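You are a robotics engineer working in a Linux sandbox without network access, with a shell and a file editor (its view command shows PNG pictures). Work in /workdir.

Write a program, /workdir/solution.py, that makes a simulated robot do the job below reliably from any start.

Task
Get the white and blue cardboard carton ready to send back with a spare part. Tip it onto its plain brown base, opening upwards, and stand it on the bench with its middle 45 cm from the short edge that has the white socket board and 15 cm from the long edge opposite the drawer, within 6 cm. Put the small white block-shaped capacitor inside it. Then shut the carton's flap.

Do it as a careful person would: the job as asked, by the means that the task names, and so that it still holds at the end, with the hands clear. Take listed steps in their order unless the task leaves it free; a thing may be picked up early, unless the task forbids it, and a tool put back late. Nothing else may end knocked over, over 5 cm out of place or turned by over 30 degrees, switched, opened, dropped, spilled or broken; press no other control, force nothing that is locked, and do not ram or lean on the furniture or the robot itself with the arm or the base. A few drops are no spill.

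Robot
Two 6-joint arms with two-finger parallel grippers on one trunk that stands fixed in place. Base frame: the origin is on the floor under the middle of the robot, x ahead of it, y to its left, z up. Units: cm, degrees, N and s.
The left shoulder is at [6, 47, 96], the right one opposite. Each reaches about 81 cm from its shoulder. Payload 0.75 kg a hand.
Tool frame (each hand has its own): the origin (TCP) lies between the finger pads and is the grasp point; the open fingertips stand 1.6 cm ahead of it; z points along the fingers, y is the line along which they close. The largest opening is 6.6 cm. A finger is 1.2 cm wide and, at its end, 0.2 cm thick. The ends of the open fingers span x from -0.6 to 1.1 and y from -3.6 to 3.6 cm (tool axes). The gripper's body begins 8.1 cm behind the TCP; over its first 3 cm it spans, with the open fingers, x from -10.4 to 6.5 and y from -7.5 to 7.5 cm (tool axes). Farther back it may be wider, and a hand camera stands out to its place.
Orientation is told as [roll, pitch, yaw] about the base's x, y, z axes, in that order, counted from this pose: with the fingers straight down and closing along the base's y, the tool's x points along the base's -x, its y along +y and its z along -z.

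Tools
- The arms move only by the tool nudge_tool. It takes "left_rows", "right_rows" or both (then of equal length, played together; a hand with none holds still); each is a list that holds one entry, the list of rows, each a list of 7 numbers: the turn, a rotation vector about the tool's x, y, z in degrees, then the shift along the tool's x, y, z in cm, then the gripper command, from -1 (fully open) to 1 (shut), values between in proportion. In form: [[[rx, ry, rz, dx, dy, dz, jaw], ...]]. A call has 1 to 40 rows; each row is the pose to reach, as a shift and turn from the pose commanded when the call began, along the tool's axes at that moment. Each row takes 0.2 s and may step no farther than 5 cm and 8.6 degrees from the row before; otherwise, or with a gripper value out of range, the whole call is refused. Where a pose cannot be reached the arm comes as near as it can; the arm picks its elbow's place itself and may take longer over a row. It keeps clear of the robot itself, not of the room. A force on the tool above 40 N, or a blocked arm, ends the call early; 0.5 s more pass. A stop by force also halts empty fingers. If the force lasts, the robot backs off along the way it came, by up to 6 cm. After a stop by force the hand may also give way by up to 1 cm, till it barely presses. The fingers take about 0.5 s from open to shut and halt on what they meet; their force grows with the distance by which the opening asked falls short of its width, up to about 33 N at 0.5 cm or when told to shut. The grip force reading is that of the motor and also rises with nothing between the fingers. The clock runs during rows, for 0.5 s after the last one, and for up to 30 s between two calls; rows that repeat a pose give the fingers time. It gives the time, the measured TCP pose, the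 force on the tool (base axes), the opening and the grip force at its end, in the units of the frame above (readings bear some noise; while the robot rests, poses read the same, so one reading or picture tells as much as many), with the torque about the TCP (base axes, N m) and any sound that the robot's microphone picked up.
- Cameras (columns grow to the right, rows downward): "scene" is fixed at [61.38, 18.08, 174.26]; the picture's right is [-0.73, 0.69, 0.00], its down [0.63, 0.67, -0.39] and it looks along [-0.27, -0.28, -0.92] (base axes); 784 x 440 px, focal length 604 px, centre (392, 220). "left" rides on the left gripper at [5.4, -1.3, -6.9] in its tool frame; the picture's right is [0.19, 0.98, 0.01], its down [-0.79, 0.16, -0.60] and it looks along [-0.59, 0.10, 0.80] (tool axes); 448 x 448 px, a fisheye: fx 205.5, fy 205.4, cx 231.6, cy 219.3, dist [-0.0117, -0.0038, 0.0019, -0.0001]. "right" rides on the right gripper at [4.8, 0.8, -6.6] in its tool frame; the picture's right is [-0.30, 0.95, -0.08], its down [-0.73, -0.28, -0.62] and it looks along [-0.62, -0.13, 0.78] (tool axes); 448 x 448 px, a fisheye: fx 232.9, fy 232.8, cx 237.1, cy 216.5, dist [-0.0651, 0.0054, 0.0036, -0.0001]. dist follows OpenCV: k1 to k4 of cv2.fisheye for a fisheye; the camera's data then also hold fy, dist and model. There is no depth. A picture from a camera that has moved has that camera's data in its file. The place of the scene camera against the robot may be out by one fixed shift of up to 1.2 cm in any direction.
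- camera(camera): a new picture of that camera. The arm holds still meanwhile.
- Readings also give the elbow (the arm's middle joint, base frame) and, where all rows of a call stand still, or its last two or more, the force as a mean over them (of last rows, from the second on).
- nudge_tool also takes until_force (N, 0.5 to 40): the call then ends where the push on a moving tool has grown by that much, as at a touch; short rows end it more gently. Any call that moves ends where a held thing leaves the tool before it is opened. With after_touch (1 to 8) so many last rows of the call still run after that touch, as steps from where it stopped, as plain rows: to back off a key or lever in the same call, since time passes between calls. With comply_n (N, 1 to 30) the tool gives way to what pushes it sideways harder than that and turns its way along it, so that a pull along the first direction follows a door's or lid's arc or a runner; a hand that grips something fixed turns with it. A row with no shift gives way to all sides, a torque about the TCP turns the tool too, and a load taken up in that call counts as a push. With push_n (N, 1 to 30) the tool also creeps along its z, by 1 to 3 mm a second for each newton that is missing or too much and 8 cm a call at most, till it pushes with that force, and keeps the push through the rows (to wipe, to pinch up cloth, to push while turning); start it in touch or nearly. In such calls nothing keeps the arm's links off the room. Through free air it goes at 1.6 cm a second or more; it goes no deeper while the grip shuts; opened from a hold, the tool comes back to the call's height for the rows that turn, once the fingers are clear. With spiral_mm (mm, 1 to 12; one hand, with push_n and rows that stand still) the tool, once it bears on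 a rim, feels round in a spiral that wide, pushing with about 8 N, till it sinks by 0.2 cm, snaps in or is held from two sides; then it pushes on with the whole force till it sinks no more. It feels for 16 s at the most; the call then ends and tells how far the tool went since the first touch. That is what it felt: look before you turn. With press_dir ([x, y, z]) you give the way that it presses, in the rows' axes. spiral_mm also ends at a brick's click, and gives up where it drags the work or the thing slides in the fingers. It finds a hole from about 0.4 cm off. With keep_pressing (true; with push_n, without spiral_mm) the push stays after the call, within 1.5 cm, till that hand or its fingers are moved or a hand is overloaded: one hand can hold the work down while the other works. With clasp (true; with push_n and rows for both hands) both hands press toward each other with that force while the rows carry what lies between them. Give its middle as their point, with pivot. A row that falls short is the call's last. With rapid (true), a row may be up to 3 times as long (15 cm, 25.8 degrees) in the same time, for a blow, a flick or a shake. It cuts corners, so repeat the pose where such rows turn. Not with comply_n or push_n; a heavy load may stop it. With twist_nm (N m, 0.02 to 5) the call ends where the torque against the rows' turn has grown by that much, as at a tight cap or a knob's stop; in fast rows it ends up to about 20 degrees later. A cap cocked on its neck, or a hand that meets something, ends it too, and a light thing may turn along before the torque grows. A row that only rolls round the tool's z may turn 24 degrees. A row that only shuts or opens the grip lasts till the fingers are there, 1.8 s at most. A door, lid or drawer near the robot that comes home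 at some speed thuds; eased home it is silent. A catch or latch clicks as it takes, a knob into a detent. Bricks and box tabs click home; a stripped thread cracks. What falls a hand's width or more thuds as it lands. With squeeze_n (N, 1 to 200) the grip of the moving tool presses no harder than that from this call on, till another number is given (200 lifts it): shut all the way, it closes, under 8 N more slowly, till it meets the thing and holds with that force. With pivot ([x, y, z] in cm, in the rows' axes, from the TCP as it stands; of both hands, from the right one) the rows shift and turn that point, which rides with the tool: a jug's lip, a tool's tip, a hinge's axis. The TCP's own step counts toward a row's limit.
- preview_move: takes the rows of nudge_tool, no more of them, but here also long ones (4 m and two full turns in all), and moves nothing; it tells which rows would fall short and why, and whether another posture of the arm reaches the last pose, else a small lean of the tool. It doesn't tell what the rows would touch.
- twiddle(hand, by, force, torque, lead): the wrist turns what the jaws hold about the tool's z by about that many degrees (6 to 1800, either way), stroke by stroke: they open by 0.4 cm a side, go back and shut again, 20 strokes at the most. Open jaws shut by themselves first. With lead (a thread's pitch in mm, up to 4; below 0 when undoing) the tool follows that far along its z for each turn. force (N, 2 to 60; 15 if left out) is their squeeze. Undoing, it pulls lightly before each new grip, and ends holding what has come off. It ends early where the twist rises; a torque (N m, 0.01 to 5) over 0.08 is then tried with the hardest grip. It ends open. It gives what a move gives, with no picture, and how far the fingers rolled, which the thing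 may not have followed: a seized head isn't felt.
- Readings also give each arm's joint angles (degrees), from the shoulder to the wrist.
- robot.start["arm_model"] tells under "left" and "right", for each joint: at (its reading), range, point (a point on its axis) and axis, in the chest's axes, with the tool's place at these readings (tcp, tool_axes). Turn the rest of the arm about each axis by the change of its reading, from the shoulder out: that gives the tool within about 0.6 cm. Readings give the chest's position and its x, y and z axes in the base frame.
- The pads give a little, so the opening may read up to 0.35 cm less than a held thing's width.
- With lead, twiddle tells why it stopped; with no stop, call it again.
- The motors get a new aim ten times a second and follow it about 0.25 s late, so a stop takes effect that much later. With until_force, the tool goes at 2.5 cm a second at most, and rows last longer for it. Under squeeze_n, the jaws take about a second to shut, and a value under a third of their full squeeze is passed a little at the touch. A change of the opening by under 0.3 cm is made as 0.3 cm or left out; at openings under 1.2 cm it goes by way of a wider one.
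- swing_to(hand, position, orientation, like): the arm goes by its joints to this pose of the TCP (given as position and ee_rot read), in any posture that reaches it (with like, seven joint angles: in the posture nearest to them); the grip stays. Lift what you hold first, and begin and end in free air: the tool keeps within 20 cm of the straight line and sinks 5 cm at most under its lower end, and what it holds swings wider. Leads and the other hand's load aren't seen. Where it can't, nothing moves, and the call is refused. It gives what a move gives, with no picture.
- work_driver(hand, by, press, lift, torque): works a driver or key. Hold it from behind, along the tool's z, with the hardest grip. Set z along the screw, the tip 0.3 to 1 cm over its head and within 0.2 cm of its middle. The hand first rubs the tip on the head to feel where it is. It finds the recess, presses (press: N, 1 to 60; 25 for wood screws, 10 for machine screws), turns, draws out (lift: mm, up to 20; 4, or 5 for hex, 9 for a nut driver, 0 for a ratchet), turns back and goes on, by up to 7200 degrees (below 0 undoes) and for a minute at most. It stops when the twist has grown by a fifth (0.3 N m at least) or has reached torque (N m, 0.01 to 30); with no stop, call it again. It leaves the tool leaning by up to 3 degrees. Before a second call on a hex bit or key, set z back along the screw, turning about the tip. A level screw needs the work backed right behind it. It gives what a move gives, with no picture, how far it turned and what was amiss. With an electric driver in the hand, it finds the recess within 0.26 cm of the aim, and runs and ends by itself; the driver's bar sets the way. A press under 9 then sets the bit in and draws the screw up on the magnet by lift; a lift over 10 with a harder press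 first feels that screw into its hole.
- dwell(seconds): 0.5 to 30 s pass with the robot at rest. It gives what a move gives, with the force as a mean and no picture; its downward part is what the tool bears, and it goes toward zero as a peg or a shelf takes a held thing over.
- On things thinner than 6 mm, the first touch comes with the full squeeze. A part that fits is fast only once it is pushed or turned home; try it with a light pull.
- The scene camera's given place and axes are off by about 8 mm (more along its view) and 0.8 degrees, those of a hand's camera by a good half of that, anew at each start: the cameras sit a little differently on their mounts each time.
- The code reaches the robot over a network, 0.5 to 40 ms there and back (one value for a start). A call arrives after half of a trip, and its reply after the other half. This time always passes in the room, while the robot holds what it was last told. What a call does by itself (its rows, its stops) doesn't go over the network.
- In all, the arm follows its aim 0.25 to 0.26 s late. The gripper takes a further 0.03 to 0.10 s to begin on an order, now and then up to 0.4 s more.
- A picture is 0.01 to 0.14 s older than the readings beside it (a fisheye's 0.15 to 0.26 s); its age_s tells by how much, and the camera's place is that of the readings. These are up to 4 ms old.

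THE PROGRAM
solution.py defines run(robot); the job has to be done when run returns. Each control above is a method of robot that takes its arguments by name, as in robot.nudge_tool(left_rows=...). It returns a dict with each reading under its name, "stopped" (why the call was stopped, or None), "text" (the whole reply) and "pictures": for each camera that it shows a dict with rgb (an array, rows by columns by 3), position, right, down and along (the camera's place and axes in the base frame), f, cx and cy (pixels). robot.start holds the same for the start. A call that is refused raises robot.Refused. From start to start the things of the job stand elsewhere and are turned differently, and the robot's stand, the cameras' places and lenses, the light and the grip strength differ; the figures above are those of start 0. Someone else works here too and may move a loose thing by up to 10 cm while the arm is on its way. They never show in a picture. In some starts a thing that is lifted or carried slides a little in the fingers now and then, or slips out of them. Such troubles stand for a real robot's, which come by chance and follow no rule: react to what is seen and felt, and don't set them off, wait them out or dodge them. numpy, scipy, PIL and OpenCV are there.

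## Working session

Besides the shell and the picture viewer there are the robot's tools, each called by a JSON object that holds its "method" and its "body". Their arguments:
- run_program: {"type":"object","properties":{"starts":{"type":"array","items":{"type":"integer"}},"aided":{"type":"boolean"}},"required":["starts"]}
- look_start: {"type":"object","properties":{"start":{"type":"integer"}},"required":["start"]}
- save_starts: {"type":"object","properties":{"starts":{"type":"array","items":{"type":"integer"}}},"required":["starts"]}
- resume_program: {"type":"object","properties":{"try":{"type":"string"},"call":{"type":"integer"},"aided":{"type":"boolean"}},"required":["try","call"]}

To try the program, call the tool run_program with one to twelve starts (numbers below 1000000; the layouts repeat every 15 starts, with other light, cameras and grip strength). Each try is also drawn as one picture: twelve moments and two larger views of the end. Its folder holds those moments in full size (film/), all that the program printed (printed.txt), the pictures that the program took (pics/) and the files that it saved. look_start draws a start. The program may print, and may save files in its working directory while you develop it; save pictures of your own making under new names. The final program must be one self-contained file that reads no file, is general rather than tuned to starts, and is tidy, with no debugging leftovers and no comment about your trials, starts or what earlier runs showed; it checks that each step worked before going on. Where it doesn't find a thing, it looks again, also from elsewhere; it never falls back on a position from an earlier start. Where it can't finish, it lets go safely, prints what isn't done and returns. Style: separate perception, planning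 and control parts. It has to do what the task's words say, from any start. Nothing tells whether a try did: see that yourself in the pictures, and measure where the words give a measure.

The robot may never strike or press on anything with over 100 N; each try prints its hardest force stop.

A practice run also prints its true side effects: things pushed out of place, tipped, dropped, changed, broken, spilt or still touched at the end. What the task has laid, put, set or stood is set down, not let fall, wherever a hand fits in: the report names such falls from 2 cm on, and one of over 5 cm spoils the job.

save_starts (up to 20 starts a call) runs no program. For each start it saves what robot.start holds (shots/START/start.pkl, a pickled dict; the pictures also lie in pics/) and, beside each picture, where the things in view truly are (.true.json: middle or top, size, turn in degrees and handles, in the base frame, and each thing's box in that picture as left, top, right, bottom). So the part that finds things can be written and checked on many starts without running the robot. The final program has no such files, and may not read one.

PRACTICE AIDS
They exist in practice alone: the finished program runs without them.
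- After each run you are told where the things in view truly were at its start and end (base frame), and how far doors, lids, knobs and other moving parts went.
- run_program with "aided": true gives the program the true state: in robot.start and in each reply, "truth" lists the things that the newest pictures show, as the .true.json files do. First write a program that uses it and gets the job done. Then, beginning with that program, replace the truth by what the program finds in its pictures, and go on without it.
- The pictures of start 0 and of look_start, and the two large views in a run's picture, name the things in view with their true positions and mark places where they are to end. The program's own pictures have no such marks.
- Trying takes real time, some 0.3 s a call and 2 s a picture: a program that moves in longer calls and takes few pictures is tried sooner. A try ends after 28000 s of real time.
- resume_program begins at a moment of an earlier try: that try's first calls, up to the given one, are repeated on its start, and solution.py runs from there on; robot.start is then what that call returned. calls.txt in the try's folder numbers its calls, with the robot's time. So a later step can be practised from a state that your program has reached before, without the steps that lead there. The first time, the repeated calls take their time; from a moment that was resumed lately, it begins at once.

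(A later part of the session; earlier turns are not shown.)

```bash
cd /workdir && cat src/b_carton.py
```

```text
# ======================================================================================
# Perception: pictures
# ======================================================================================

def camera_pose(picture):
    pose = shift(picture["position"])
    axes = np.column_stack([picture["right"], picture["down"], picture["along"]])
    pose[:3, :3] = Rotation.from_matrix(axes).as_matrix()
    return pose


def blurred(image, sigma):
    return cv2.GaussianBlur(image.astype(np.float32), (0, 0), sigma)


def sample(image, pixels, outside=0.0):
    """The image's values at an array (rows, columns, 2) of pixel positions."""
    pixels = np.clip(pixels, -1e4, 1e4).astype(np.float32)
    return cv2.remap(image, pixels[..., 0], pixels[..., 1], cv2.INTER_LINEAR, borderValue=outside)


def disc(radius):
    return cv2.getStructuringElement(cv2.MORPH_ELLIPSE, (2 * radius + 1, 2 * radius + 1))


def opened(mask, radius):
    return cv2.morphologyEx(mask.astype(np.uint8), cv2.MORPH_OPEN, disc(radius)) > 0


def closed(mask, radius):
    return cv2.morphologyEx(mask.astype(np.uint8), cv2.MORPH_CLOSE, disc(radius)) > 0


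def grown(mask, radius):
    return cv2.dilate(mask.astype(np.uint8), disc(radius)) > 0


class View:
    """A picture with its lens and pose. Colours are scaled so that the bench top is about (1, 1, 1);
    `focus` is a point on it, if one is known."""

    FISHEYE_FIELD = 64.0

    def __init__(self, picture, focus=None, pose=None):
        self.pose = camera_pose(picture) if pose is None else pose
        self.focal = np.array([picture["f"], picture.get("fy", picture["f"])], float)
        self.middle = np.array([picture["cx"], picture["cy"]], float) - 0.5
        self.is_close = picture.get("model") == "fisheye"       # as the hands' cameras are
        self.distortion = np.array(picture["dist"], float) if self.is_close else None
        self.coarseness = 2.5 if self.is_close else 1.0         # close-ups show the model's flaws larger
        rgb = np.asarray(picture["rgb"], np.float32)
        self.blind = np.zeros(rgb.shape[:2], np.float32)
        if self.is_close:
            self.hide(lambda rays: angle_between(rays, self.pose[:3, 2]) > self.FISHEYE_FIELD)
        nearby = True if focus is None else norm(self.on_level(self.pixel_grid(1), focus[2]) - focus) < 25
        self.clipped = (rgb.max(2) > 251).astype(np.float32)
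        self.colour = rgb / self._bench_colour(rgb, nearby)
        self.paint = self._paint_likelihoods()

    @staticmethod
    def _bench_colour(rgb, nearby):
        smooth = blurred(rgb, 1.5)
        darkest, brightest = smooth.min(2), smooth.max(2)
        bright = (darkest > 0.6 * np.percentile(darkest, 98)) & (darkest > 0.6 * brightest)
        if (bright & nearby).sum() > 1000:
            bright &= nearby
        if not bright.any():
            return np.full(3, 200.0, np.float32)
        grain = blurred(np.abs(rgb - smooth).mean(2), 3.0)
        speckled = bright & (grain >= np.percentile(grain[bright], 40))
        unclipped = speckled & (rgb.max(2) < 250)
        tint = np.median(unit(rgb[unclipped if unclipped.sum() > 300 else speckled] + 1.0), 0)
        return (tint / tint.mean() * np.median(smooth[speckled].mean(1))).astype(np.float32)

    def _paint_likelihoods(self):
        red, green, blue = cv2.split(blurred(self.colour, 0.6))
        brightest = np.maximum(np.maximum(red, green), blue)
        darkest = np.minimum(np.minimum(red, green), blue)
        teal = ramp((np.minimum(green, blue) - red) / (brightest + 0.03), 0.22, 0.36)
        teal *= ramp(green / (blue + 0.01), 0.6, 0.75)
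        brown = ramp((red - blue) / (brightest + 0.03), 0.2, 0.38)
        white = np.maximum(ramp(darkest, 0.9, 1.15), self.clipped) * ramp(darkest / (brightest + 0.01), 0.6, 0.75)
        return np.dstack([1 - teal, teal, white, brown]).astype(np.float32)

    def _mask(self, test):
        return cv2.resize(test(self.rays(self.pixel_grid(4))).astype(np.float32), self.blind.shape[::-1])

    def hide(self, test):
        self.blind = np.maximum(self.blind, self._mask(test))

    def hide_behind(self, centres, radii, doubt):
        """Marks as blind what the robot covers; it fills these balls, give or take `doubt`."""
        def covered(margin):
            return self._mask(lambda rays: meets_balls(rays, offsets[apart], np.maximum(radii[apart] + margin, 0)))

        offsets = centres - self.eye
        apart = norm(offsets) > radii + doubt
        dark = (blurred(self.colour, 1.0).max(2) < 0.6) & (self.paint[..., TEAL] < 0.5)
        dark = cv2.dilate(dark.astype(np.float32), np.ones((7, 7), np.uint8))
        self.blind = np.maximum.reduce([self.blind, covered(-doubt), covered(doubt) * dark])

    @property
    def eye(self):
        return origin(self.pose)

    def pixel_grid(self, step):
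        height, width = self.blind.shape
        return np.dstack(np.meshgrid(np.arange((step - 1) / 2, width, step), np.arange((step - 1) / 2, height, step)))

    def _stretch(self, angle):
        return 1 + sum(k * angle ** (2 * power + 2) for power, k in enumerate(self.distortion))

    def project(self, points, pose=None):
        pose = self.pose if pose is None else pose
        local = (points - origin(pose)) @ pose[:3, :3]
        if self.distortion is None:
            return self.middle + self.focal * local[..., :2] / np.maximum(local[..., 2:], 1e-3)
        angle = np.minimum(np.arctan2(norm(local[..., :2]), local[..., 2]), 1.6)
        return self.middle + self.focal * unit(local[..., :2]) * (angle * self._stretch(angle))[..., None]

    def rays(self, pixels):
        flat = (pixels - self.middle) / self.focal
        radius = norm(flat)
        angle = np.arctan(radius)
        if self.distortion is not None:
            for _ in range(8):
                angle = np.minimum(radius / self._stretch(angle), 1.6)
        local = np.concatenate([unit(flat) * np.sin(angle)[..., None], np.cos(angle)[..., None]], -1)
        return local @ self.pose[:3, :3].T

    def on_level(self, pixels, height):
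        """Where the pixels' rays meet the level plane at this height."""
        rays = self.rays(pixels)
        return self.eye + rays * (height - self.eye[2]) / np.minimum(rays[..., 2:], -1e-3)


# ======================================================================================
# Perception: the carton
# ======================================================================================

def _edge_samples(spacing=0.6):
    """Points along the outline of each panel, the outline's direction there, and who rides on the flap."""
    points, directions, on_flap = [], [], []
    for panel in PANELS[:-1]:
        size = panel.high - panel.low
        for along, across in product(np.flatnonzero(size), repeat=2):
            if along != across:
                count = max(2, round(size[along] / spacing))
                for step, far in product(range(count), (0, 1)):
                    point = panel.low.copy()
                    point[along] += size[along] * (step + 0.5) / count
                    point[across] += size[across] * far
                    points.append(point)
                    directions.append(np.eye(3)[along])
                    on_flap.append(panel.on_flap)
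    _, distinct = np.unique(np.round(np.column_stack([points, on_flap]), 2), axis=0, return_index=True)
    return np.array(points)[distinct], np.array(directions)[distinct], np.array(on_flap)[distinct]


EDGE_POINTS, EDGE_DIRECTIONS, EDGE_ON_FLAP = _edge_samples()
EDGE_NEIGHBOURS = ((norm(EDGE_POINTS[:, None] - EDGE_POINTS) < 2.0) & (EDGE_ON_FLAP[:, None] == EDGE_ON_FLAP)
                   & (norm(np.cross(EDGE_POINTS[:, None] - EDGE_POINTS, EDGE_DIRECTIONS)) < 0.01))


def edge_points(carton, ahead=0.0):
    points = EDGE_POINTS + ahead * EDGE_DIRECTIONS
    return np.where(EDGE_ON_FLAP[:, None], apply(carton.flap_pose, points), apply(carton.pose, points))


EdgeMatch = namedtuple("EdgeMatch", "index pixel normal weight")


def match_edges(view, carton, window):
    """For the carton's visible edge points, the best fitting picture edge within `window` pixels."""
    points = edge_points(carton)
    pixel = view.project(points)
    tangent = unit(view.project(edge_points(carton, 0.05)) - pixel)
    normal = tangent[:, ::-1] * (1, -1)
    rays = np.stack([unit(points - view.eye), view.rays(pixel - 2 * normal), view.rays(pixel + 2 * normal)])
    face, depth = carton.trace(view.eye, rays)
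    usable = (depth[0] > norm(points - view.eye) - 0.2) & (face[1] != face[2])
    index = np.flatnonzero(usable & (sample(view.blind, pixel[None], 1.0)[0] < 0.1))
    pixel, tangent, normal = pixel[index], tangent[index], normal[index]
    if not len(index):
        return EdgeMatch(index, pixel, normal, np.zeros(0))

    steps = np.arange(-window - 2, window + 2.1, 0.5)
    line = pixel[:, None] + steps[:, None] * normal[:, None]
    colour, paint = (np.mean([sample(image, line + side * tangent[:, None]) for side in (-1.5, 0, 1.5)], 0)
                     for image in (view.colour, view.paint))
    contrast = norm(colour[:, 5:-3] - colour[:, 3:-5]) / (norm(colour).mean(1, keepdims=True) + 0.15)
    strength = contrast / (contrast + 0.08) * (sample(view.blind, line[:, 4:-4], 1.0) < 0.1)
    rows = np.arange(len(index))
    before, after = PAINTS[face[1, index]], PAINTS[face[2, index]]
    lightness = colour.min(2)
    white = ramp(lightness / (lightness.max(1, keepdims=True) + 0.01), 0.8, 0.95)
    paint[..., WHITE] = paint[..., OTHER] * (0.3 + 0.7 * white)
    paint[..., BROWN] = paint[..., OTHER] * (0.4 + 0.6 * paint[..., BROWN])
    paint[..., OTHER] *= 1 - 0.6 * white * ((before == WHITE) | (after == WHITE))[:, None]
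    strength *= paint[rows, :-8, before] * paint[rows, 8:, after]
    is_peak = contrast >= ndimage.maximum_filter1d(contrast, 5, axis=1)
    # Neighbours along one edge vouch for each other, which speckles and print cannot do.
    neighbours = EDGE_NEIGHBOURS[np.ix_(index, index)]
    backing = neighbours @ ndimage.maximum_filter1d(strength, 3, axis=1) / neighbours.sum(1, keepdims=True)
    score = is_peak * strength * backing * np.exp(-(steps[4:-4] / window) ** 2)
    best = np.clip(score.argmax(1), 2, score.shape[1] - 3)
    near = best[:, None] + np.arange(-2, 3)
    share = contrast[rows[:, None], near] ** 2 + 1e-9
    offset = (share * steps[4:-4][near]).sum(1) / share.sum(1)
    distinct = np.where((before == TEAL) != (after == TEAL), 1.0, 0.6 if window < 6 else 0.15)
    return EdgeMatch(index, pixel + offset[:, None] * normal, normal, score[rows, best] * distinct)


def fit_carton(carton, views, prior, windows, tool=None):
    """Fits the carton's pose and flap angle to the edges in the views.

    `prior(carton, tool)` gives further residuals, in standard deviations. With a tool pose, the last
    view rides on that tool, whose pose is fitted too. Returns the carton and the tool pose.
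    """
    count = 7 if tool is None else 13
    mount = None if tool is None else inverse(tool) @ views[-1].pose

    def varied(change):
        moved = Carton(nudged(carton.pose, change[:3], change[3:6]), carton.flap + change[6])
        return moved, None if tool is None else nudged(tool, change[7:10], change[10:])

    def residuals(change):
        moved, moved_tool = varied(change)
        points = edge_points(moved)
        parts = []
        for view, match in zip(views, matches):
            pose = moved_tool @ mount if tool is not None and view is views[-1] else view.pose
            parts.append(((view.project(points[match.index], pose) - match.pixel) * match.normal).sum(1))
        return np.concatenate(parts + [prior(moved, moved_tool)])

    for window in windows:
        matches = [match_edges(view, carton, window * view.coarseness) for view in views]
        weight = np.concatenate([match.weight for match in matches])
        noise = np.concatenate([np.full(len(match.index), view.coarseness) for match, view in zip(matches, views)])
        base = residuals(np.zeros(count))
        slope = np.column_stack([(residuals(0.01 * axis) - base) / 0.01 for axis in np.eye(count)])
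        change, trust = np.zeros(count), np.ones(len(base))
        for spread in (1.0, 0.5, 0.3, 0.25):
            error = (base + slope @ change)[:len(weight)] / noise
            trust[:len(weight)] = weight / (1 + (error / (spread * window)) ** 2) / (1.1 * noise) ** 2
            change = -np.linalg.solve((slope.T * trust) @ slope + 0.02 * np.eye(count), (slope.T * trust) @ base)
        carton, tool = varied(change)
        carton = replace(carton, flap=float(np.clip(carton.flap, -1.0, 152.0)))
        if tool is not None:
            views[-1].pose = tool @ mount
    return carton, tool


def resting_residuals(carton, bench_height, height_doubt=0.15):
    """How far the carton is from touching the bench and from lying flat; it may lean on something."""
    upward = carton.pose[2, :3]
    lean = np.degrees(np.delete(upward, np.argmax(np.abs(upward))))
    body, flap = carton.corners[:8, 2].min(), carton.corners[8:, 2].min()
    give = np.clip(0.9 * norm(lean), 0.7, 8.0) if carton.flap > 30 else 0.3     # a shut carton hardly shows a lean
    return np.r_[lean / give, (min(body, flap) - bench_height) / height_doubt,
                 max(body - flap, 0.0) / 0.3]


def paint_evidence(view, pixels):
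    """Per pixel and paint, how much the pixel speaks for a face of that paint."""
    _, teal, white, brown = cv2.split(sample(view.paint, pixels))
    evidence = np.dstack([0 * teal, 1.8 * teal - 0.8, 0.45 * white - 0.2 - 0.5 * teal - 0.2 * brown,
                          0.9 * brown - 0.5 - 0.5 * teal])
    return evidence * (1 - sample(view.blind, pixels, 1.0)[..., None])


def paint_layers(carton, eye, rays):
    """Per ray and paint, 1 where the carton shows that paint."""
    return np.eye(4, dtype=np.float32)[PAINTS[carton.trace(eye, rays)[0]]]


def best_slide(evidence, layers):
    """The score of the best place of the layers within the larger evidence, and its shift from the middle."""
    scores = cv2.matchTemplate(evidence[..., 1:], layers[..., 1:], cv2.TM_CCORR)
    _, score, _, at = cv2.minMaxLoc(scores)
    return score, np.array(at) - (np.array(scores.shape[::-1]) - 1) / 2


def agreement(view, carton):
    """How well (0 to 1) the colours in and round the carton are as they should be, and the share of the
    carton's visible edges that is in sight. Deep shade, glare and lettering count for little."""
    points = edge_points(carton)
    points = points[carton.trace(view.eye, unit(points - view.eye))[1] > norm(points - view.eye) - 0.2]
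    outline = view.project(points)
    in_sight = np.mean(sample(view.blind, outline[None], 1.0) < 0.1)
    if in_sight == 0:
        return 0.0, 0.0
    low, high = (np.maximum(end, 0).astype(int) for end in (outline.min(0) - 8, outline.max(0) + 8))
    pixels = view.pixel_grid(1)[low[1]:high[1], low[0]:high[0]]
    _, teal, _, brown = cv2.split(sample(view.paint, pixels))
    colour = sample(view.colour, pixels)
    clear = (sample(view.blind, pixels, 1.0) < 0.1) & ((colour.max(2) > 0.3) | (teal > 0.4))
    glare = (colour.min(2) > 1.15) | (sample(view.clipped, pixels) > 0.5)
    paints = np.where(clear, PAINTS[carton.trace(view.eye, view.rays(pixels))[0]], OTHER)
    seen, white = clear & (teal > 0.4), paints == WHITE
    if (seen & white).sum() < 0.2 * white.sum():
        seen &= ~white
    stroke = int(np.clip(0.5 * view.focal[0] / norm(points - view.eye).min(), 2, 8))
    missing = (paints == TEAL) & ~grown(closed(teal > 0.15, stroke), 1)
    wrong = ((missing * (1 - 0.75 * glare)).sum() + (seen & ~grown(paints == TEAL, 1)).sum()
             + ((paints == BROWN) & ~grown(brown > 0.2, 1)).sum() / 2)
    evidence = (paints == TEAL).sum() + seen.sum() + (paints == BROWN).sum() / 2 + white.sum() / 10
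    return 1 - wrong / max(evidence, 1), in_sight


def turn_onto_carton(view, carton):
    """The small turn about the camera's eye that best lays the expected carton over the seen one."""
    step, play = 4, 12
    pixels = view.pixel_grid(step)
    evidence = np.pad(paint_evidence(view, pixels), ((play, play), (play, play), (0, 0)))
    layers = paint_layers(carton, view.eye, view.rays(pixels))
    shown = (layers[..., OTHER] == 0) & (sample(view.blind, pixels, 1.0) < 0.1)
    if not shown.any():
        return np.eye(4)
    expected = pixels[shown].mean(0)
    seen = expected + step * best_slide(evidence, layers)[1]
    return shift(view.eye) @ turn(np.degrees(np.cross(view.rays(seen), view.rays(expected)))) @ shift(-view.eye)


def likeliest_flap(views, carton):
    """The flap angle that best explains the colours in the views; the carton's own unless much speaks against it."""
    flaps = np.r_[carton.flap, np.arange(0.0, 151.0, 10.0)]
    scores = np.r_[8.0, np.zeros(len(flaps) - 1)]       # in square cm of card
    for view in views:
        step = round(2 * view.coarseness)
        pixels = view.pixel_grid(step)
        rays, offset = view.rays(pixels), origin(carton.flap_pose) - view.eye
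        near = norm(np.cross(rays, offset)) < 14.0
        evidence = paint_evidence(view, pixels)[near] * (step * norm(offset) / view.focal[0]) ** 2
        scores += [(evidence * paint_layers(replace(carton, flap=flap), view.eye, rays[near])).sum() for flap in flaps]
    return flaps[scores.argmax()]


# The ways in which the carton can rest (the third with its flap on something),
# each with a weight for how readily it does.
RESTS = ((np.eye(4), 1.0), (turn(Y, -90), 1.0), (turn(Y, -78), 1.0),
         (turn(Y, 90), 0.85), (turn(X, 90), 0.85), (turn(X, -90), 0.85))


def find_carton(view, bench_height, height_doubt=0.15):
    """Searches a whole picture for the carton, however it rests. None if it is not there."""
    teal = view.paint[..., TEAL] * (1 - view.blind) > 0.8
    count, labels, _, middles = cv2.connectedComponentsWithStats(
        cv2.dilate(teal.astype(np.uint8), np.ones((7, 7), np.uint8)))
    mass = ndimage.sum_labels(teal, labels, np.arange(1, count))
    for blob in np.argsort(-mass)[:3]:
        seed = view.on_level(middles[1 + blob], bench_height + 5.0)
        carton = _carton_near(view, seed, bench_height, height_doubt)
        match, in_sight = agreement(view, carton)
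        if match > 0.6 and in_sight > 0.5:
            return carton
    return None


def _carton_near(view, seed, bench_height, height_doubt):
    def level_grid(cell, reach):
        steps = np.arange(-reach, reach + 1) * cell
        return seed + steps[None, :, None] * X + steps[:, None, None] * Y

    cell, reach, play = 0.8, 22, 13
    evidence = paint_evidence(view, view.project(level_grid(cell, reach + play)))
    rays = unit(level_grid(cell, reach) - view.eye)
    guesses = []
    for (rest, weight), yaw in product(RESTS, range(0, 360, 12)):
        pose = turn(Z, yaw) @ rest
        pose = shift([*seed[:2], bench_height + np.abs(pose[2, :3]) @ CARTON_HALF]) @ pose
        options = []
        for flap in (0, 30, 60, 75, 90, 105, 120, 145):
            if Carton(pose, flap).corners[:, 2].min() > bench_height - 0.5:
                score, slide = best_slide(evidence, paint_layers(Carton(pose, flap), view.eye, rays))
                options.append((score * weight, weight, Carton(shift([*slide * cell, 0]) @ pose, flap)))
        guesses.append(max(options, key=lambda option: option[0]))
    guesses.sort(key=lambda guess: -guess[0])

    grid = level_grid(0.3, 75)
    evidence, rays = paint_evidence(view, view.project(grid)), unit(grid - view.eye)
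    pixels_per_cm = view.focal[0] / norm(seed - view.eye) / view.coarseness
    windows = np.maximum(np.array([2.0, 1.6, 1.2, 1.0, 0.8, 0.6, 0.4]) * pixels_per_cm, 2.0)

    def refined(weight, carton):
        carton, _ = fit_carton(carton, [view], lambda c, _: resting_residuals(c, bench_height, height_doubt), windows)
        score = ((evidence * paint_layers(carton, view.eye, rays)).sum()
                 + 4 * match_edges(view, carton, 2.0).weight.sum())
        return weight * score, weight, carton

    best = max((refined(*guess[1:]) for guess in guesses[:8]), key=lambda result: result[0])
    for sign, (axis, flap) in product((-1, 1), ((X + Z, 0), (Y, 0), (Y, 12), (0 * Y, 12))):
        trial = Carton(best[2].pose @ turn(axis, 7 * sign), max(best[2].flap + sign * flap, 0))
        best = max(best, refined(best[1], trial), key=lambda result: result[0])
    return best[2]
```

```bash
cd /workdir && cat src/c_bench.py src/d_capacitor.py
```

```text
# ======================================================================================
# Perception: the bench and what stands on it
# ======================================================================================

def plan_grid(frame, low, high, cell, height=0.0):
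    """Points (rows along y, columns along x) of a level rectangle of a frame."""
    xs, ys = (np.arange(low[axis], high[axis] + cell / 2, cell) for axis in (0, 1))
    local = xs[None, :, None] * X + ys[:, None, None] * Y + height * Z
    return local @ frame[:3, :3].T + origin(frame)


def tints(colour):
    """Lightness, warmth (red over blue) and greenness of scaled colours."""
    red, green, blue = np.moveaxis(colour, -1, 0)
    lightness = (red + green + blue) / 3
    return lightness, (red - blue) / (lightness + 0.05), (green - (red + blue) / 2) / (lightness + 0.05)


def bare_top(view):
    """Per pixel, how much it looks like the bench's pale grey top."""
    lightness, warmth, greenness = tints(blurred(view.colour, 0.8))
    grey = np.maximum(ramp(np.hypot(warmth, 1.5 * greenness), 0.2, 0.1), view.clipped * (view.colour.min(2) > 0.9))
    return (ramp(lightness, 0.45, 0.7) * grey).astype(np.float32)


def hidden(view, carton, points):
    """Whether points lie outside the picture or behind the robot or the carton."""
    return (sample(view.blind, view.project(points), 1.0) > 0.1) | (carton.trace(view.eye, unit(points - view.eye))[0] >= 0)


def steeply_seen(view, points):
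    return unit(view.eye - points)[..., 2] > 0.5


def find_bench(views, near):
    """The bench's frame: origin at the corner from which the goal is measured, x along the front edge,
    y along the socket board's edge. `near` is a point on its top. Later views fill the gaps in earlier
    ones. None if no corner is in sight."""
    cell = 0.5
    grid = plan_grid(shift(near), (-60, -60), (60, 60), cell)
    bare, in_sight = np.zeros(grid.shape[:2], np.float32), np.zeros(grid.shape[:2], bool)
    for view in views:
        pixels = view.project(grid)
        fresh = ~in_sight & (sample(view.blind, pixels, 1.0) < 0.1) & steeply_seen(view, grid)
        bare[fresh] = sample(bare_top(view), pixels)[fresh]
        in_sight |= fresh
    in_sight = ~grown(~in_sight, 3) & (norm(grid - near) < 58)
    patches, count = ndimage.label(closed(opened(blurred(bare, 1.0) > 0.5, 2), 4))
    if not count:
        return None
    nearness = ndimage.sum_labels(norm(grid - near) < 30, patches, np.arange(1, count + 1))
    top = patches == 1 + nearness.argmax()
    border = top & grown(~top, 1)
    spread, rim = grid[border], grid[border & in_sight]

    def edge(heading):
        """The top's outermost straight edge with this inward direction: its offset and the rim points on it."""
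        inward = turn(Z, heading)[:3, 0]
        outermost = (spread @ inward).min()
        return max(((offset, rim[np.abs(rim @ inward - offset) < 0.6]) for offset in outermost + np.arange(0.3, 5, 0.5)),
                   key=lambda option: len(option[1]))

    edges = [edge(heading) for heading in range(360)]
    length = np.array([len(points) for _, points in edges]) * cell
    first = np.argmax(length.reshape(4, 90).sum(0))
    corners = []
    for heading in range(first, 360, 90):
        second = (heading + 90) % 360
        if min(length[heading], length[second]) > 8:
            frame = turn(Z, heading) @ shift([edges[heading][0], edges[second][0], near[2]])
            corners.append(_sharpen_corner(views, frame))
    return min(corners, default=None,
               key=lambda frame: norm(origin(frame) - near) - 200 * socket_board_share(views, frame))


def _sharpen_corner(views, frame):
    """Fits the frame's two axes to the steps in lightness along the bench's edges."""
    for window in (1.5, 0.8):
        rows, offsets, weights = [], [], []
        for view, axis in product(views, (0, 1)):
            along, across = np.arange(1.0, 60.0, 0.5), np.arange(-window - 1, window + 1.01, 0.1)
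            points = origin(frame) + along[:, None, None] * frame[:3, axis] + across[:, None] * frame[:3, 1 - axis]
            pixels = view.project(points)
            top = sample(bare_top(view), pixels)
            step = np.gradient(blurred(tints(sample(view.colour, pixels))[0] + top, 1.5), axis=1)[:, 10:-10]
            good = (top[:, -8:].mean(1) - top[:, :8].mean(1) > 0.6) & (sample(view.blind, pixels, 1.0).max(1) < 0.1)
            rows += [(axis, 1 - axis, (1 - 2 * axis) * np.radians(length)) for length in along[good]]
            offsets += list(across[10:-10][step.argmax(1)][good])
            weights += [view.coarseness ** -4] * good.sum()
        if len(rows) < 20:
            break
        rows, offsets, trust = np.array(rows), np.array(offsets), np.array(weights)
        for _ in range(5):
            change = np.linalg.solve((rows.T * trust) @ rows + 0.01 * np.eye(3), (rows.T * trust) @ offsets)
            trust = weights / (1 + ((rows @ change - offsets) / 0.15) ** 2)
        frame = frame @ shift([change[0], change[1], 0]) @ turn(Z, change[2])
    return frame


def socket_board_share(views, frame):
    """How much of the strip along the frame's y edge shows the socket board's smooth cream white."""
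    strip = plan_grid(frame, (3, 15), (9, 65), 0.5, 3.0)
    board = False
    for view in views:
        lightness, warmth, greenness = tints(sample(view.colour, view.project(strip)))
        board |= opened((lightness > 0.8) & (warmth > 0.06) & (warmth < 0.3) & (greenness > -0.04), 3)
    return board.mean()


class Clutter:
    """What stands on the bench besides the carton, as distances in the bench's plane."""

    LOW, HIGH, CELL = np.array([-25.0, -25.0]), np.array([95.0, 70.0]), 0.4
    CUP_RADIUS, CUP_HEIGHT = 4.5, 9.2
    SMALL_HEIGHT, LARGE_HEIGHT = 2.2, 5.5

    def __init__(self, bench):
        self.bench = bench
        self.grid = plan_grid(bench, self.LOW, self.HIGH, self.CELL, 1.0)
        self.local = plan_grid(np.eye(4), self.LOW, self.HIGH, self.CELL)
        self.on_top = self.local[..., :2].min(2) > 0.8
        self.taken = np.zeros(self.on_top.shape, bool)
        self.unseen = self.on_top.copy()
        self.cup = None
        self.distances = {}
        self._measure()

    def update(self, view, carton):
        pixels = view.project(self.grid)
        seen = self.on_top & ~grown(hidden(view, carton, self.grid), 2) & steeply_seen(view, self.grid)
        lightness, warmth, greenness = tints(blurred(sample(view.colour, pixels), 1.0))
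        glare = blurred(sample(view.clipped, pixels), 1.5) > 0.5
        coloured = np.hypot(warmth, 1.6 * greenness) > np.where(glare | (lightness < 0.8), 0.22, 0.11)
        stained = (warmth > 0) & (warmth < 0.4) & (np.abs(greenness) < 0.045)     # or the capacitor
        taken = opened(closed(seen & coloured & ~stained, 3), 1)
        seen &= taken | ~glare
        self.taken[seen] = taken[seen]
        self.unseen &= ~seen
        self._find_cup(view, carton)
        self._measure()

    def _find_cup(self, view, carton):
        grid = self.grid + (self.CUP_HEIGHT - 1.0) * Z
        pixels = view.project(grid)
        lightness, warmth, greenness = tints(blurred(sample(view.colour, pixels), 1.0))
        pink = (warmth > 0.08) & (warmth < 0.6) & (greenness < -0.2 * warmth) & (lightness > 0.2)
        unknown = hidden(view, carton, grid)
        kernel = disc(round(self.CUP_RADIUS / self.CELL)).astype(np.float32)
        score = cv2.filter2D(np.where(unknown, 0.3, pink * np.minimum(0.6 + lightness, 1.3)).astype(np.float32),
                             -1, kernel / kernel.sum())
        score *= (self.local[..., :2].min(2) > 2) & (norm(self.local - GOAL) < 50) & (self.local[..., 1] < 35)
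        if score.max() > 0.6 and (not view.is_close or self.cup is None):
            self.cup = self.local[np.unravel_index(score.argmax(), score.shape)][:2]

    def _measure(self):
        taken = ndimage.binary_fill_holes(self.taken)
        if self.cup is not None:
            taken &= norm(self.local[..., :2] - self.cup) > self.CUP_RADIUS + 3.5
        patches, count = ndimage.label(opened(taken, 1))
        areas = np.bincount(patches.ravel(), minlength=count + 1) * self.CELL ** 2
        large = (patches > 0) & (areas[patches] > 75)
        for name, mask in (("small", patches > 0), ("large", large), ("unseen", self.unseen)):
            signed = ndimage.distance_transform_edt(~mask) - ndimage.distance_transform_edt(mask)
            self.distances[name] = self.CELL * signed if mask.any() else np.full(mask.shape, 99.0)

    def plan_distance(self, name, points):
        """Distance, seen from above, of points from the small things, the large things or unseen ground."""
        index = np.rint((apply(inverse(self.bench), points)[..., :2] - self.LOW) / self.CELL).astype(int)
        rows, columns = self.taken.shape
        return self.distances[name][np.clip(index[..., 1], 0, rows - 1), np.clip(index[..., 0], 0, columns - 1)]

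    def distance(self, points):
        """Distance of points from the things on the bench."""
        local = apply(inverse(self.bench), points)
        nearest = np.minimum(np.maximum(self.plan_distance("small", points), local[..., 2] - self.SMALL_HEIGHT),
                             np.maximum(self.plan_distance("large", points), local[..., 2] - self.LARGE_HEIGHT))
        if self.cup is not None:
            radius = self.CUP_RADIUS - ramp(local[..., 2], self.CUP_HEIGHT, 0.0)
            nearest = np.minimum(nearest, np.maximum(norm(local[..., :2] - self.cup) - radius,
                                                     local[..., 2] - self.CUP_HEIGHT))
        return nearest


# ======================================================================================
# Perception: the capacitor
# ======================================================================================

INK_CELL, INK_REACH = 0.04, 60


def _label_ink():
    """The print on the capacitor's top as an image, with rows along its y and columns along its x."""
    ink = np.zeros((2 * INK_REACH + 1,) * 2, np.float32)
    for word, left, right, middle in (("2.5", -1.3, -0.06, 0.5), ("uF", 0.21, 1.3, 0.5),
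                                      ("440", -1.18, 0.35, -0.5), ("V", 0.6, 1.18, -0.5)):
        sheet = cv2.putText(np.zeros((100, 200), np.uint8), word, (20, 70), cv2.FONT_HERSHEY_SIMPLEX, 2, 1, 9)
        x, y, width, height = cv2.boundingRect(sheet)
        x0, x1, y0, y1 = (round(at / INK_CELL) + INK_REACH for at in (left, right, middle - 0.31, middle + 0.31))
        ink[y0:y1 + 1, x0:x1 + 1] = cv2.resize(sheet[y:y + height, x:x + width][::-1].astype(np.float32),
                                               (x1 + 1 - x0, y1 + 1 - y0), interpolation=cv2.INTER_AREA)
    return ink


LABEL_INK = _label_ink()
Sighting = namedtuple("Sighting", "score pose legible")


def cream_likelihood(colour, cell):
    """Per cell of a plan, how much it looks like the capacitor's warm white, print included."""
    lightness, warmth, _ = tints(colour)
    on_top = (lightness > 0.6) & (np.abs(warmth) < 0.2)
    warmth = blurred(warmth, 1.0) - (np.median(warmth[on_top]) if on_top.any() else 0.0)
    unprinted = tints(cv2.morphologyEx(colour, cv2.MORPH_CLOSE, disc(max(round(0.25 / cell), 1))))
    return (ramp(warmth, 0.025, 0.07) * ramp(unprinted[0], 0.4, 0.6) * ramp(unprinted[1], 0.36, 0.27)
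            * ramp(np.abs(unprinted[2]), 0.09, 0.05)).astype(np.float32)


def match_capacitor(view, grid, allowed, yaws, rest):
    """The best sighting of a capacitor whose top lies in the level grid, at a cell that is allowed.
    Its score has a part for the outline and a part for the top face, printed or blank."""
    def mean_over(image, weights):
        return cv2.filter2D(image, -1, (weights / np.abs(weights).sum()).astype(np.float32))

    across, down = grid[0, 1] - grid[0, 0], grid[1, 0] - grid[0, 0]
    cell, height, printed = norm(across), 2 * np.abs(rest[2, :3]) @ CAPACITOR_HALF, rest[2, 2] > 0.5
    steps = np.arange(-round(3.8 / cell), round(3.8 / cell) + 1)
    around = steps[None, :, None] * across + steps[:, None, None] * down
    to_eye = view.eye - grid.mean((0, 1))
    foot = to_eye * (1, 1, 0) * height / (to_eye[2] + height)    # where its underside shows in the grid
    blur = max(0.7 * norm(to_eye) / view.focal[0], 0.8 * cell)
    colour = sample(view.colour, view.project(grid))
    cream, lightness = cream_likelihood(colour, cell), blurred(colour[..., 2], 0.6)
    label = blurred(LABEL_INK, blur / INK_CELL)
    best = Sighting(-np.inf, None, False)
    for yaw in yaws:
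        pose = turn(Z, yaw) @ rest
        local, slant = around @ pose[:3, :3], foot @ pose[:3, :3]
        outside = np.min([box_distance(local - part * slant, -CAPACITOR_HALF, CAPACITOR_HALF) for part in (0, 0.5, 1)], 0)
        outline = mean_over(cream, 1.0 * (outside < 0)) - 1.5 * mean_over(cream, 1.0 * ((outside > blur) & (outside < 1.0)))
        top = box_distance(local, -CAPACITOR_HALF, CAPACITOR_HALF) < -0.15
        mean = mean_over(lightness, 1.0 * top)
        spread = np.sqrt(np.maximum(mean_over(lightness ** 2, 1.0 * top) - mean ** 2, 0))
        if printed:
            ink = sample(label, local[..., :2] / INK_CELL + INK_REACH)
            ink = (ink - ink[top].mean()) * top
            likeness = -mean_over(lightness, ink) * np.abs(ink[top]).mean() / ink[top].std() / np.hypot(spread, 0.02)
            face = ramp(likeness, 0.3, 0.95) * 1.2
        else:
            face = 0.5 * ramp(spread / (mean + 0.01), 0.07, 0.03) * ramp(mean, 0.8, 0.95)
        score = np.where(allowed, outline + face, -1.0)
        at = np.unravel_index(score.argmax(), score.shape)
        if score[at] > best.score:
            best = Sighting(score[at], shift(grid[at] - height / 2 * Z) @ pose, printed and face[at] > 0.5)
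    return best


CAPACITOR_RESTS = (np.eye(4), turn(X, 180), turn(X, 90), turn(Y, 90))
LIKELY_SCORE, CERTAIN_SCORE = 0.8, 1.05


def find_capacitor(view, bench, carton, frame, low, high, ruled_out=()):
    """The best sighting of the capacitor on the bench, within a rectangle of a frame that lies on it."""
    sightings = []
    for rest in CAPACITOR_RESTS:
        grid = plan_grid(frame, low, high, 0.14 if view.is_close else 0.2, 2 * np.abs(rest[2, :3]) @ CAPACITOR_HALF)
        allowed = ~grown(hidden(view, carton, grid), 4) & (apply(inverse(bench), grid)[..., :2].min(2) > -1.0)
        for place in ruled_out:
            allowed &= norm((grid - place)[..., :2]) > 2.5
        sightings.append(match_capacitor(view, grid, allowed, range(0, 360 if rest[2, 2] > 0.5 else 180, 12), rest))
        if sightings[-1].legible and sightings[-1].score > CERTAIN_SCORE:
            break
    return max(sightings, key=lambda sighting: sighting.score)


def gauge_capacitor(view, sighting):
    """Refines a close sighting. How large the capacitor looks tells how far along the line of sight it is."""
    top = origin(sighting.pose) + np.abs(sighting.pose[2, :3]) @ CAPACITOR_HALF * Z
    rest = shift(-origin(sighting.pose)) @ sighting.pose
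    options = []
    for rise in np.arange(-2.1, 2.2, 0.3):
        grid = plan_grid(shift(view.on_level(view.project(top), top[2] + rise)), (-4.5, -4.5), (4.5, 4.5), 0.1)
        option = match_capacitor(view, grid, norm(grid - grid.mean((0, 1))) < 0.7, (-6, -3, 0, 3, 6), rest)
        options.append((option.score - 0.01 * rise ** 2, option))
    return max(options, key=lambda option: option[0])[1]


def pale_area_inside(view, carton):
    """How many square cm of the carton's brown floor are seen covered by something pale."""
    cell = 0.15
    floor = plan_grid(carton.pose, 0.45 - CARTON_HALF, CARTON_HALF - 0.45, cell, 0.2 - CARTON_HALF[2])
    pixels = view.project(floor)
    in_sight = (PAINTS[carton.trace(view.eye, unit(floor - view.eye))[0]] == BROWN) & (sample(view.blind, pixels, 1.0) < 0.1)
    in_sight = ~grown(~in_sight, 4)
    if not in_sight.any():
        return 0.0
    colour = blurred(sample(view.colour, pixels), 1.0)
    blue = colour[..., 2]
    pale = (colour.min(2) > 0.62 * colour.max(2)) & (blue > 1.6 * np.percentile(blue[in_sight], 40))
    return opened(closed(pale & in_sight, 2), 3).sum() * cell ** 2
```

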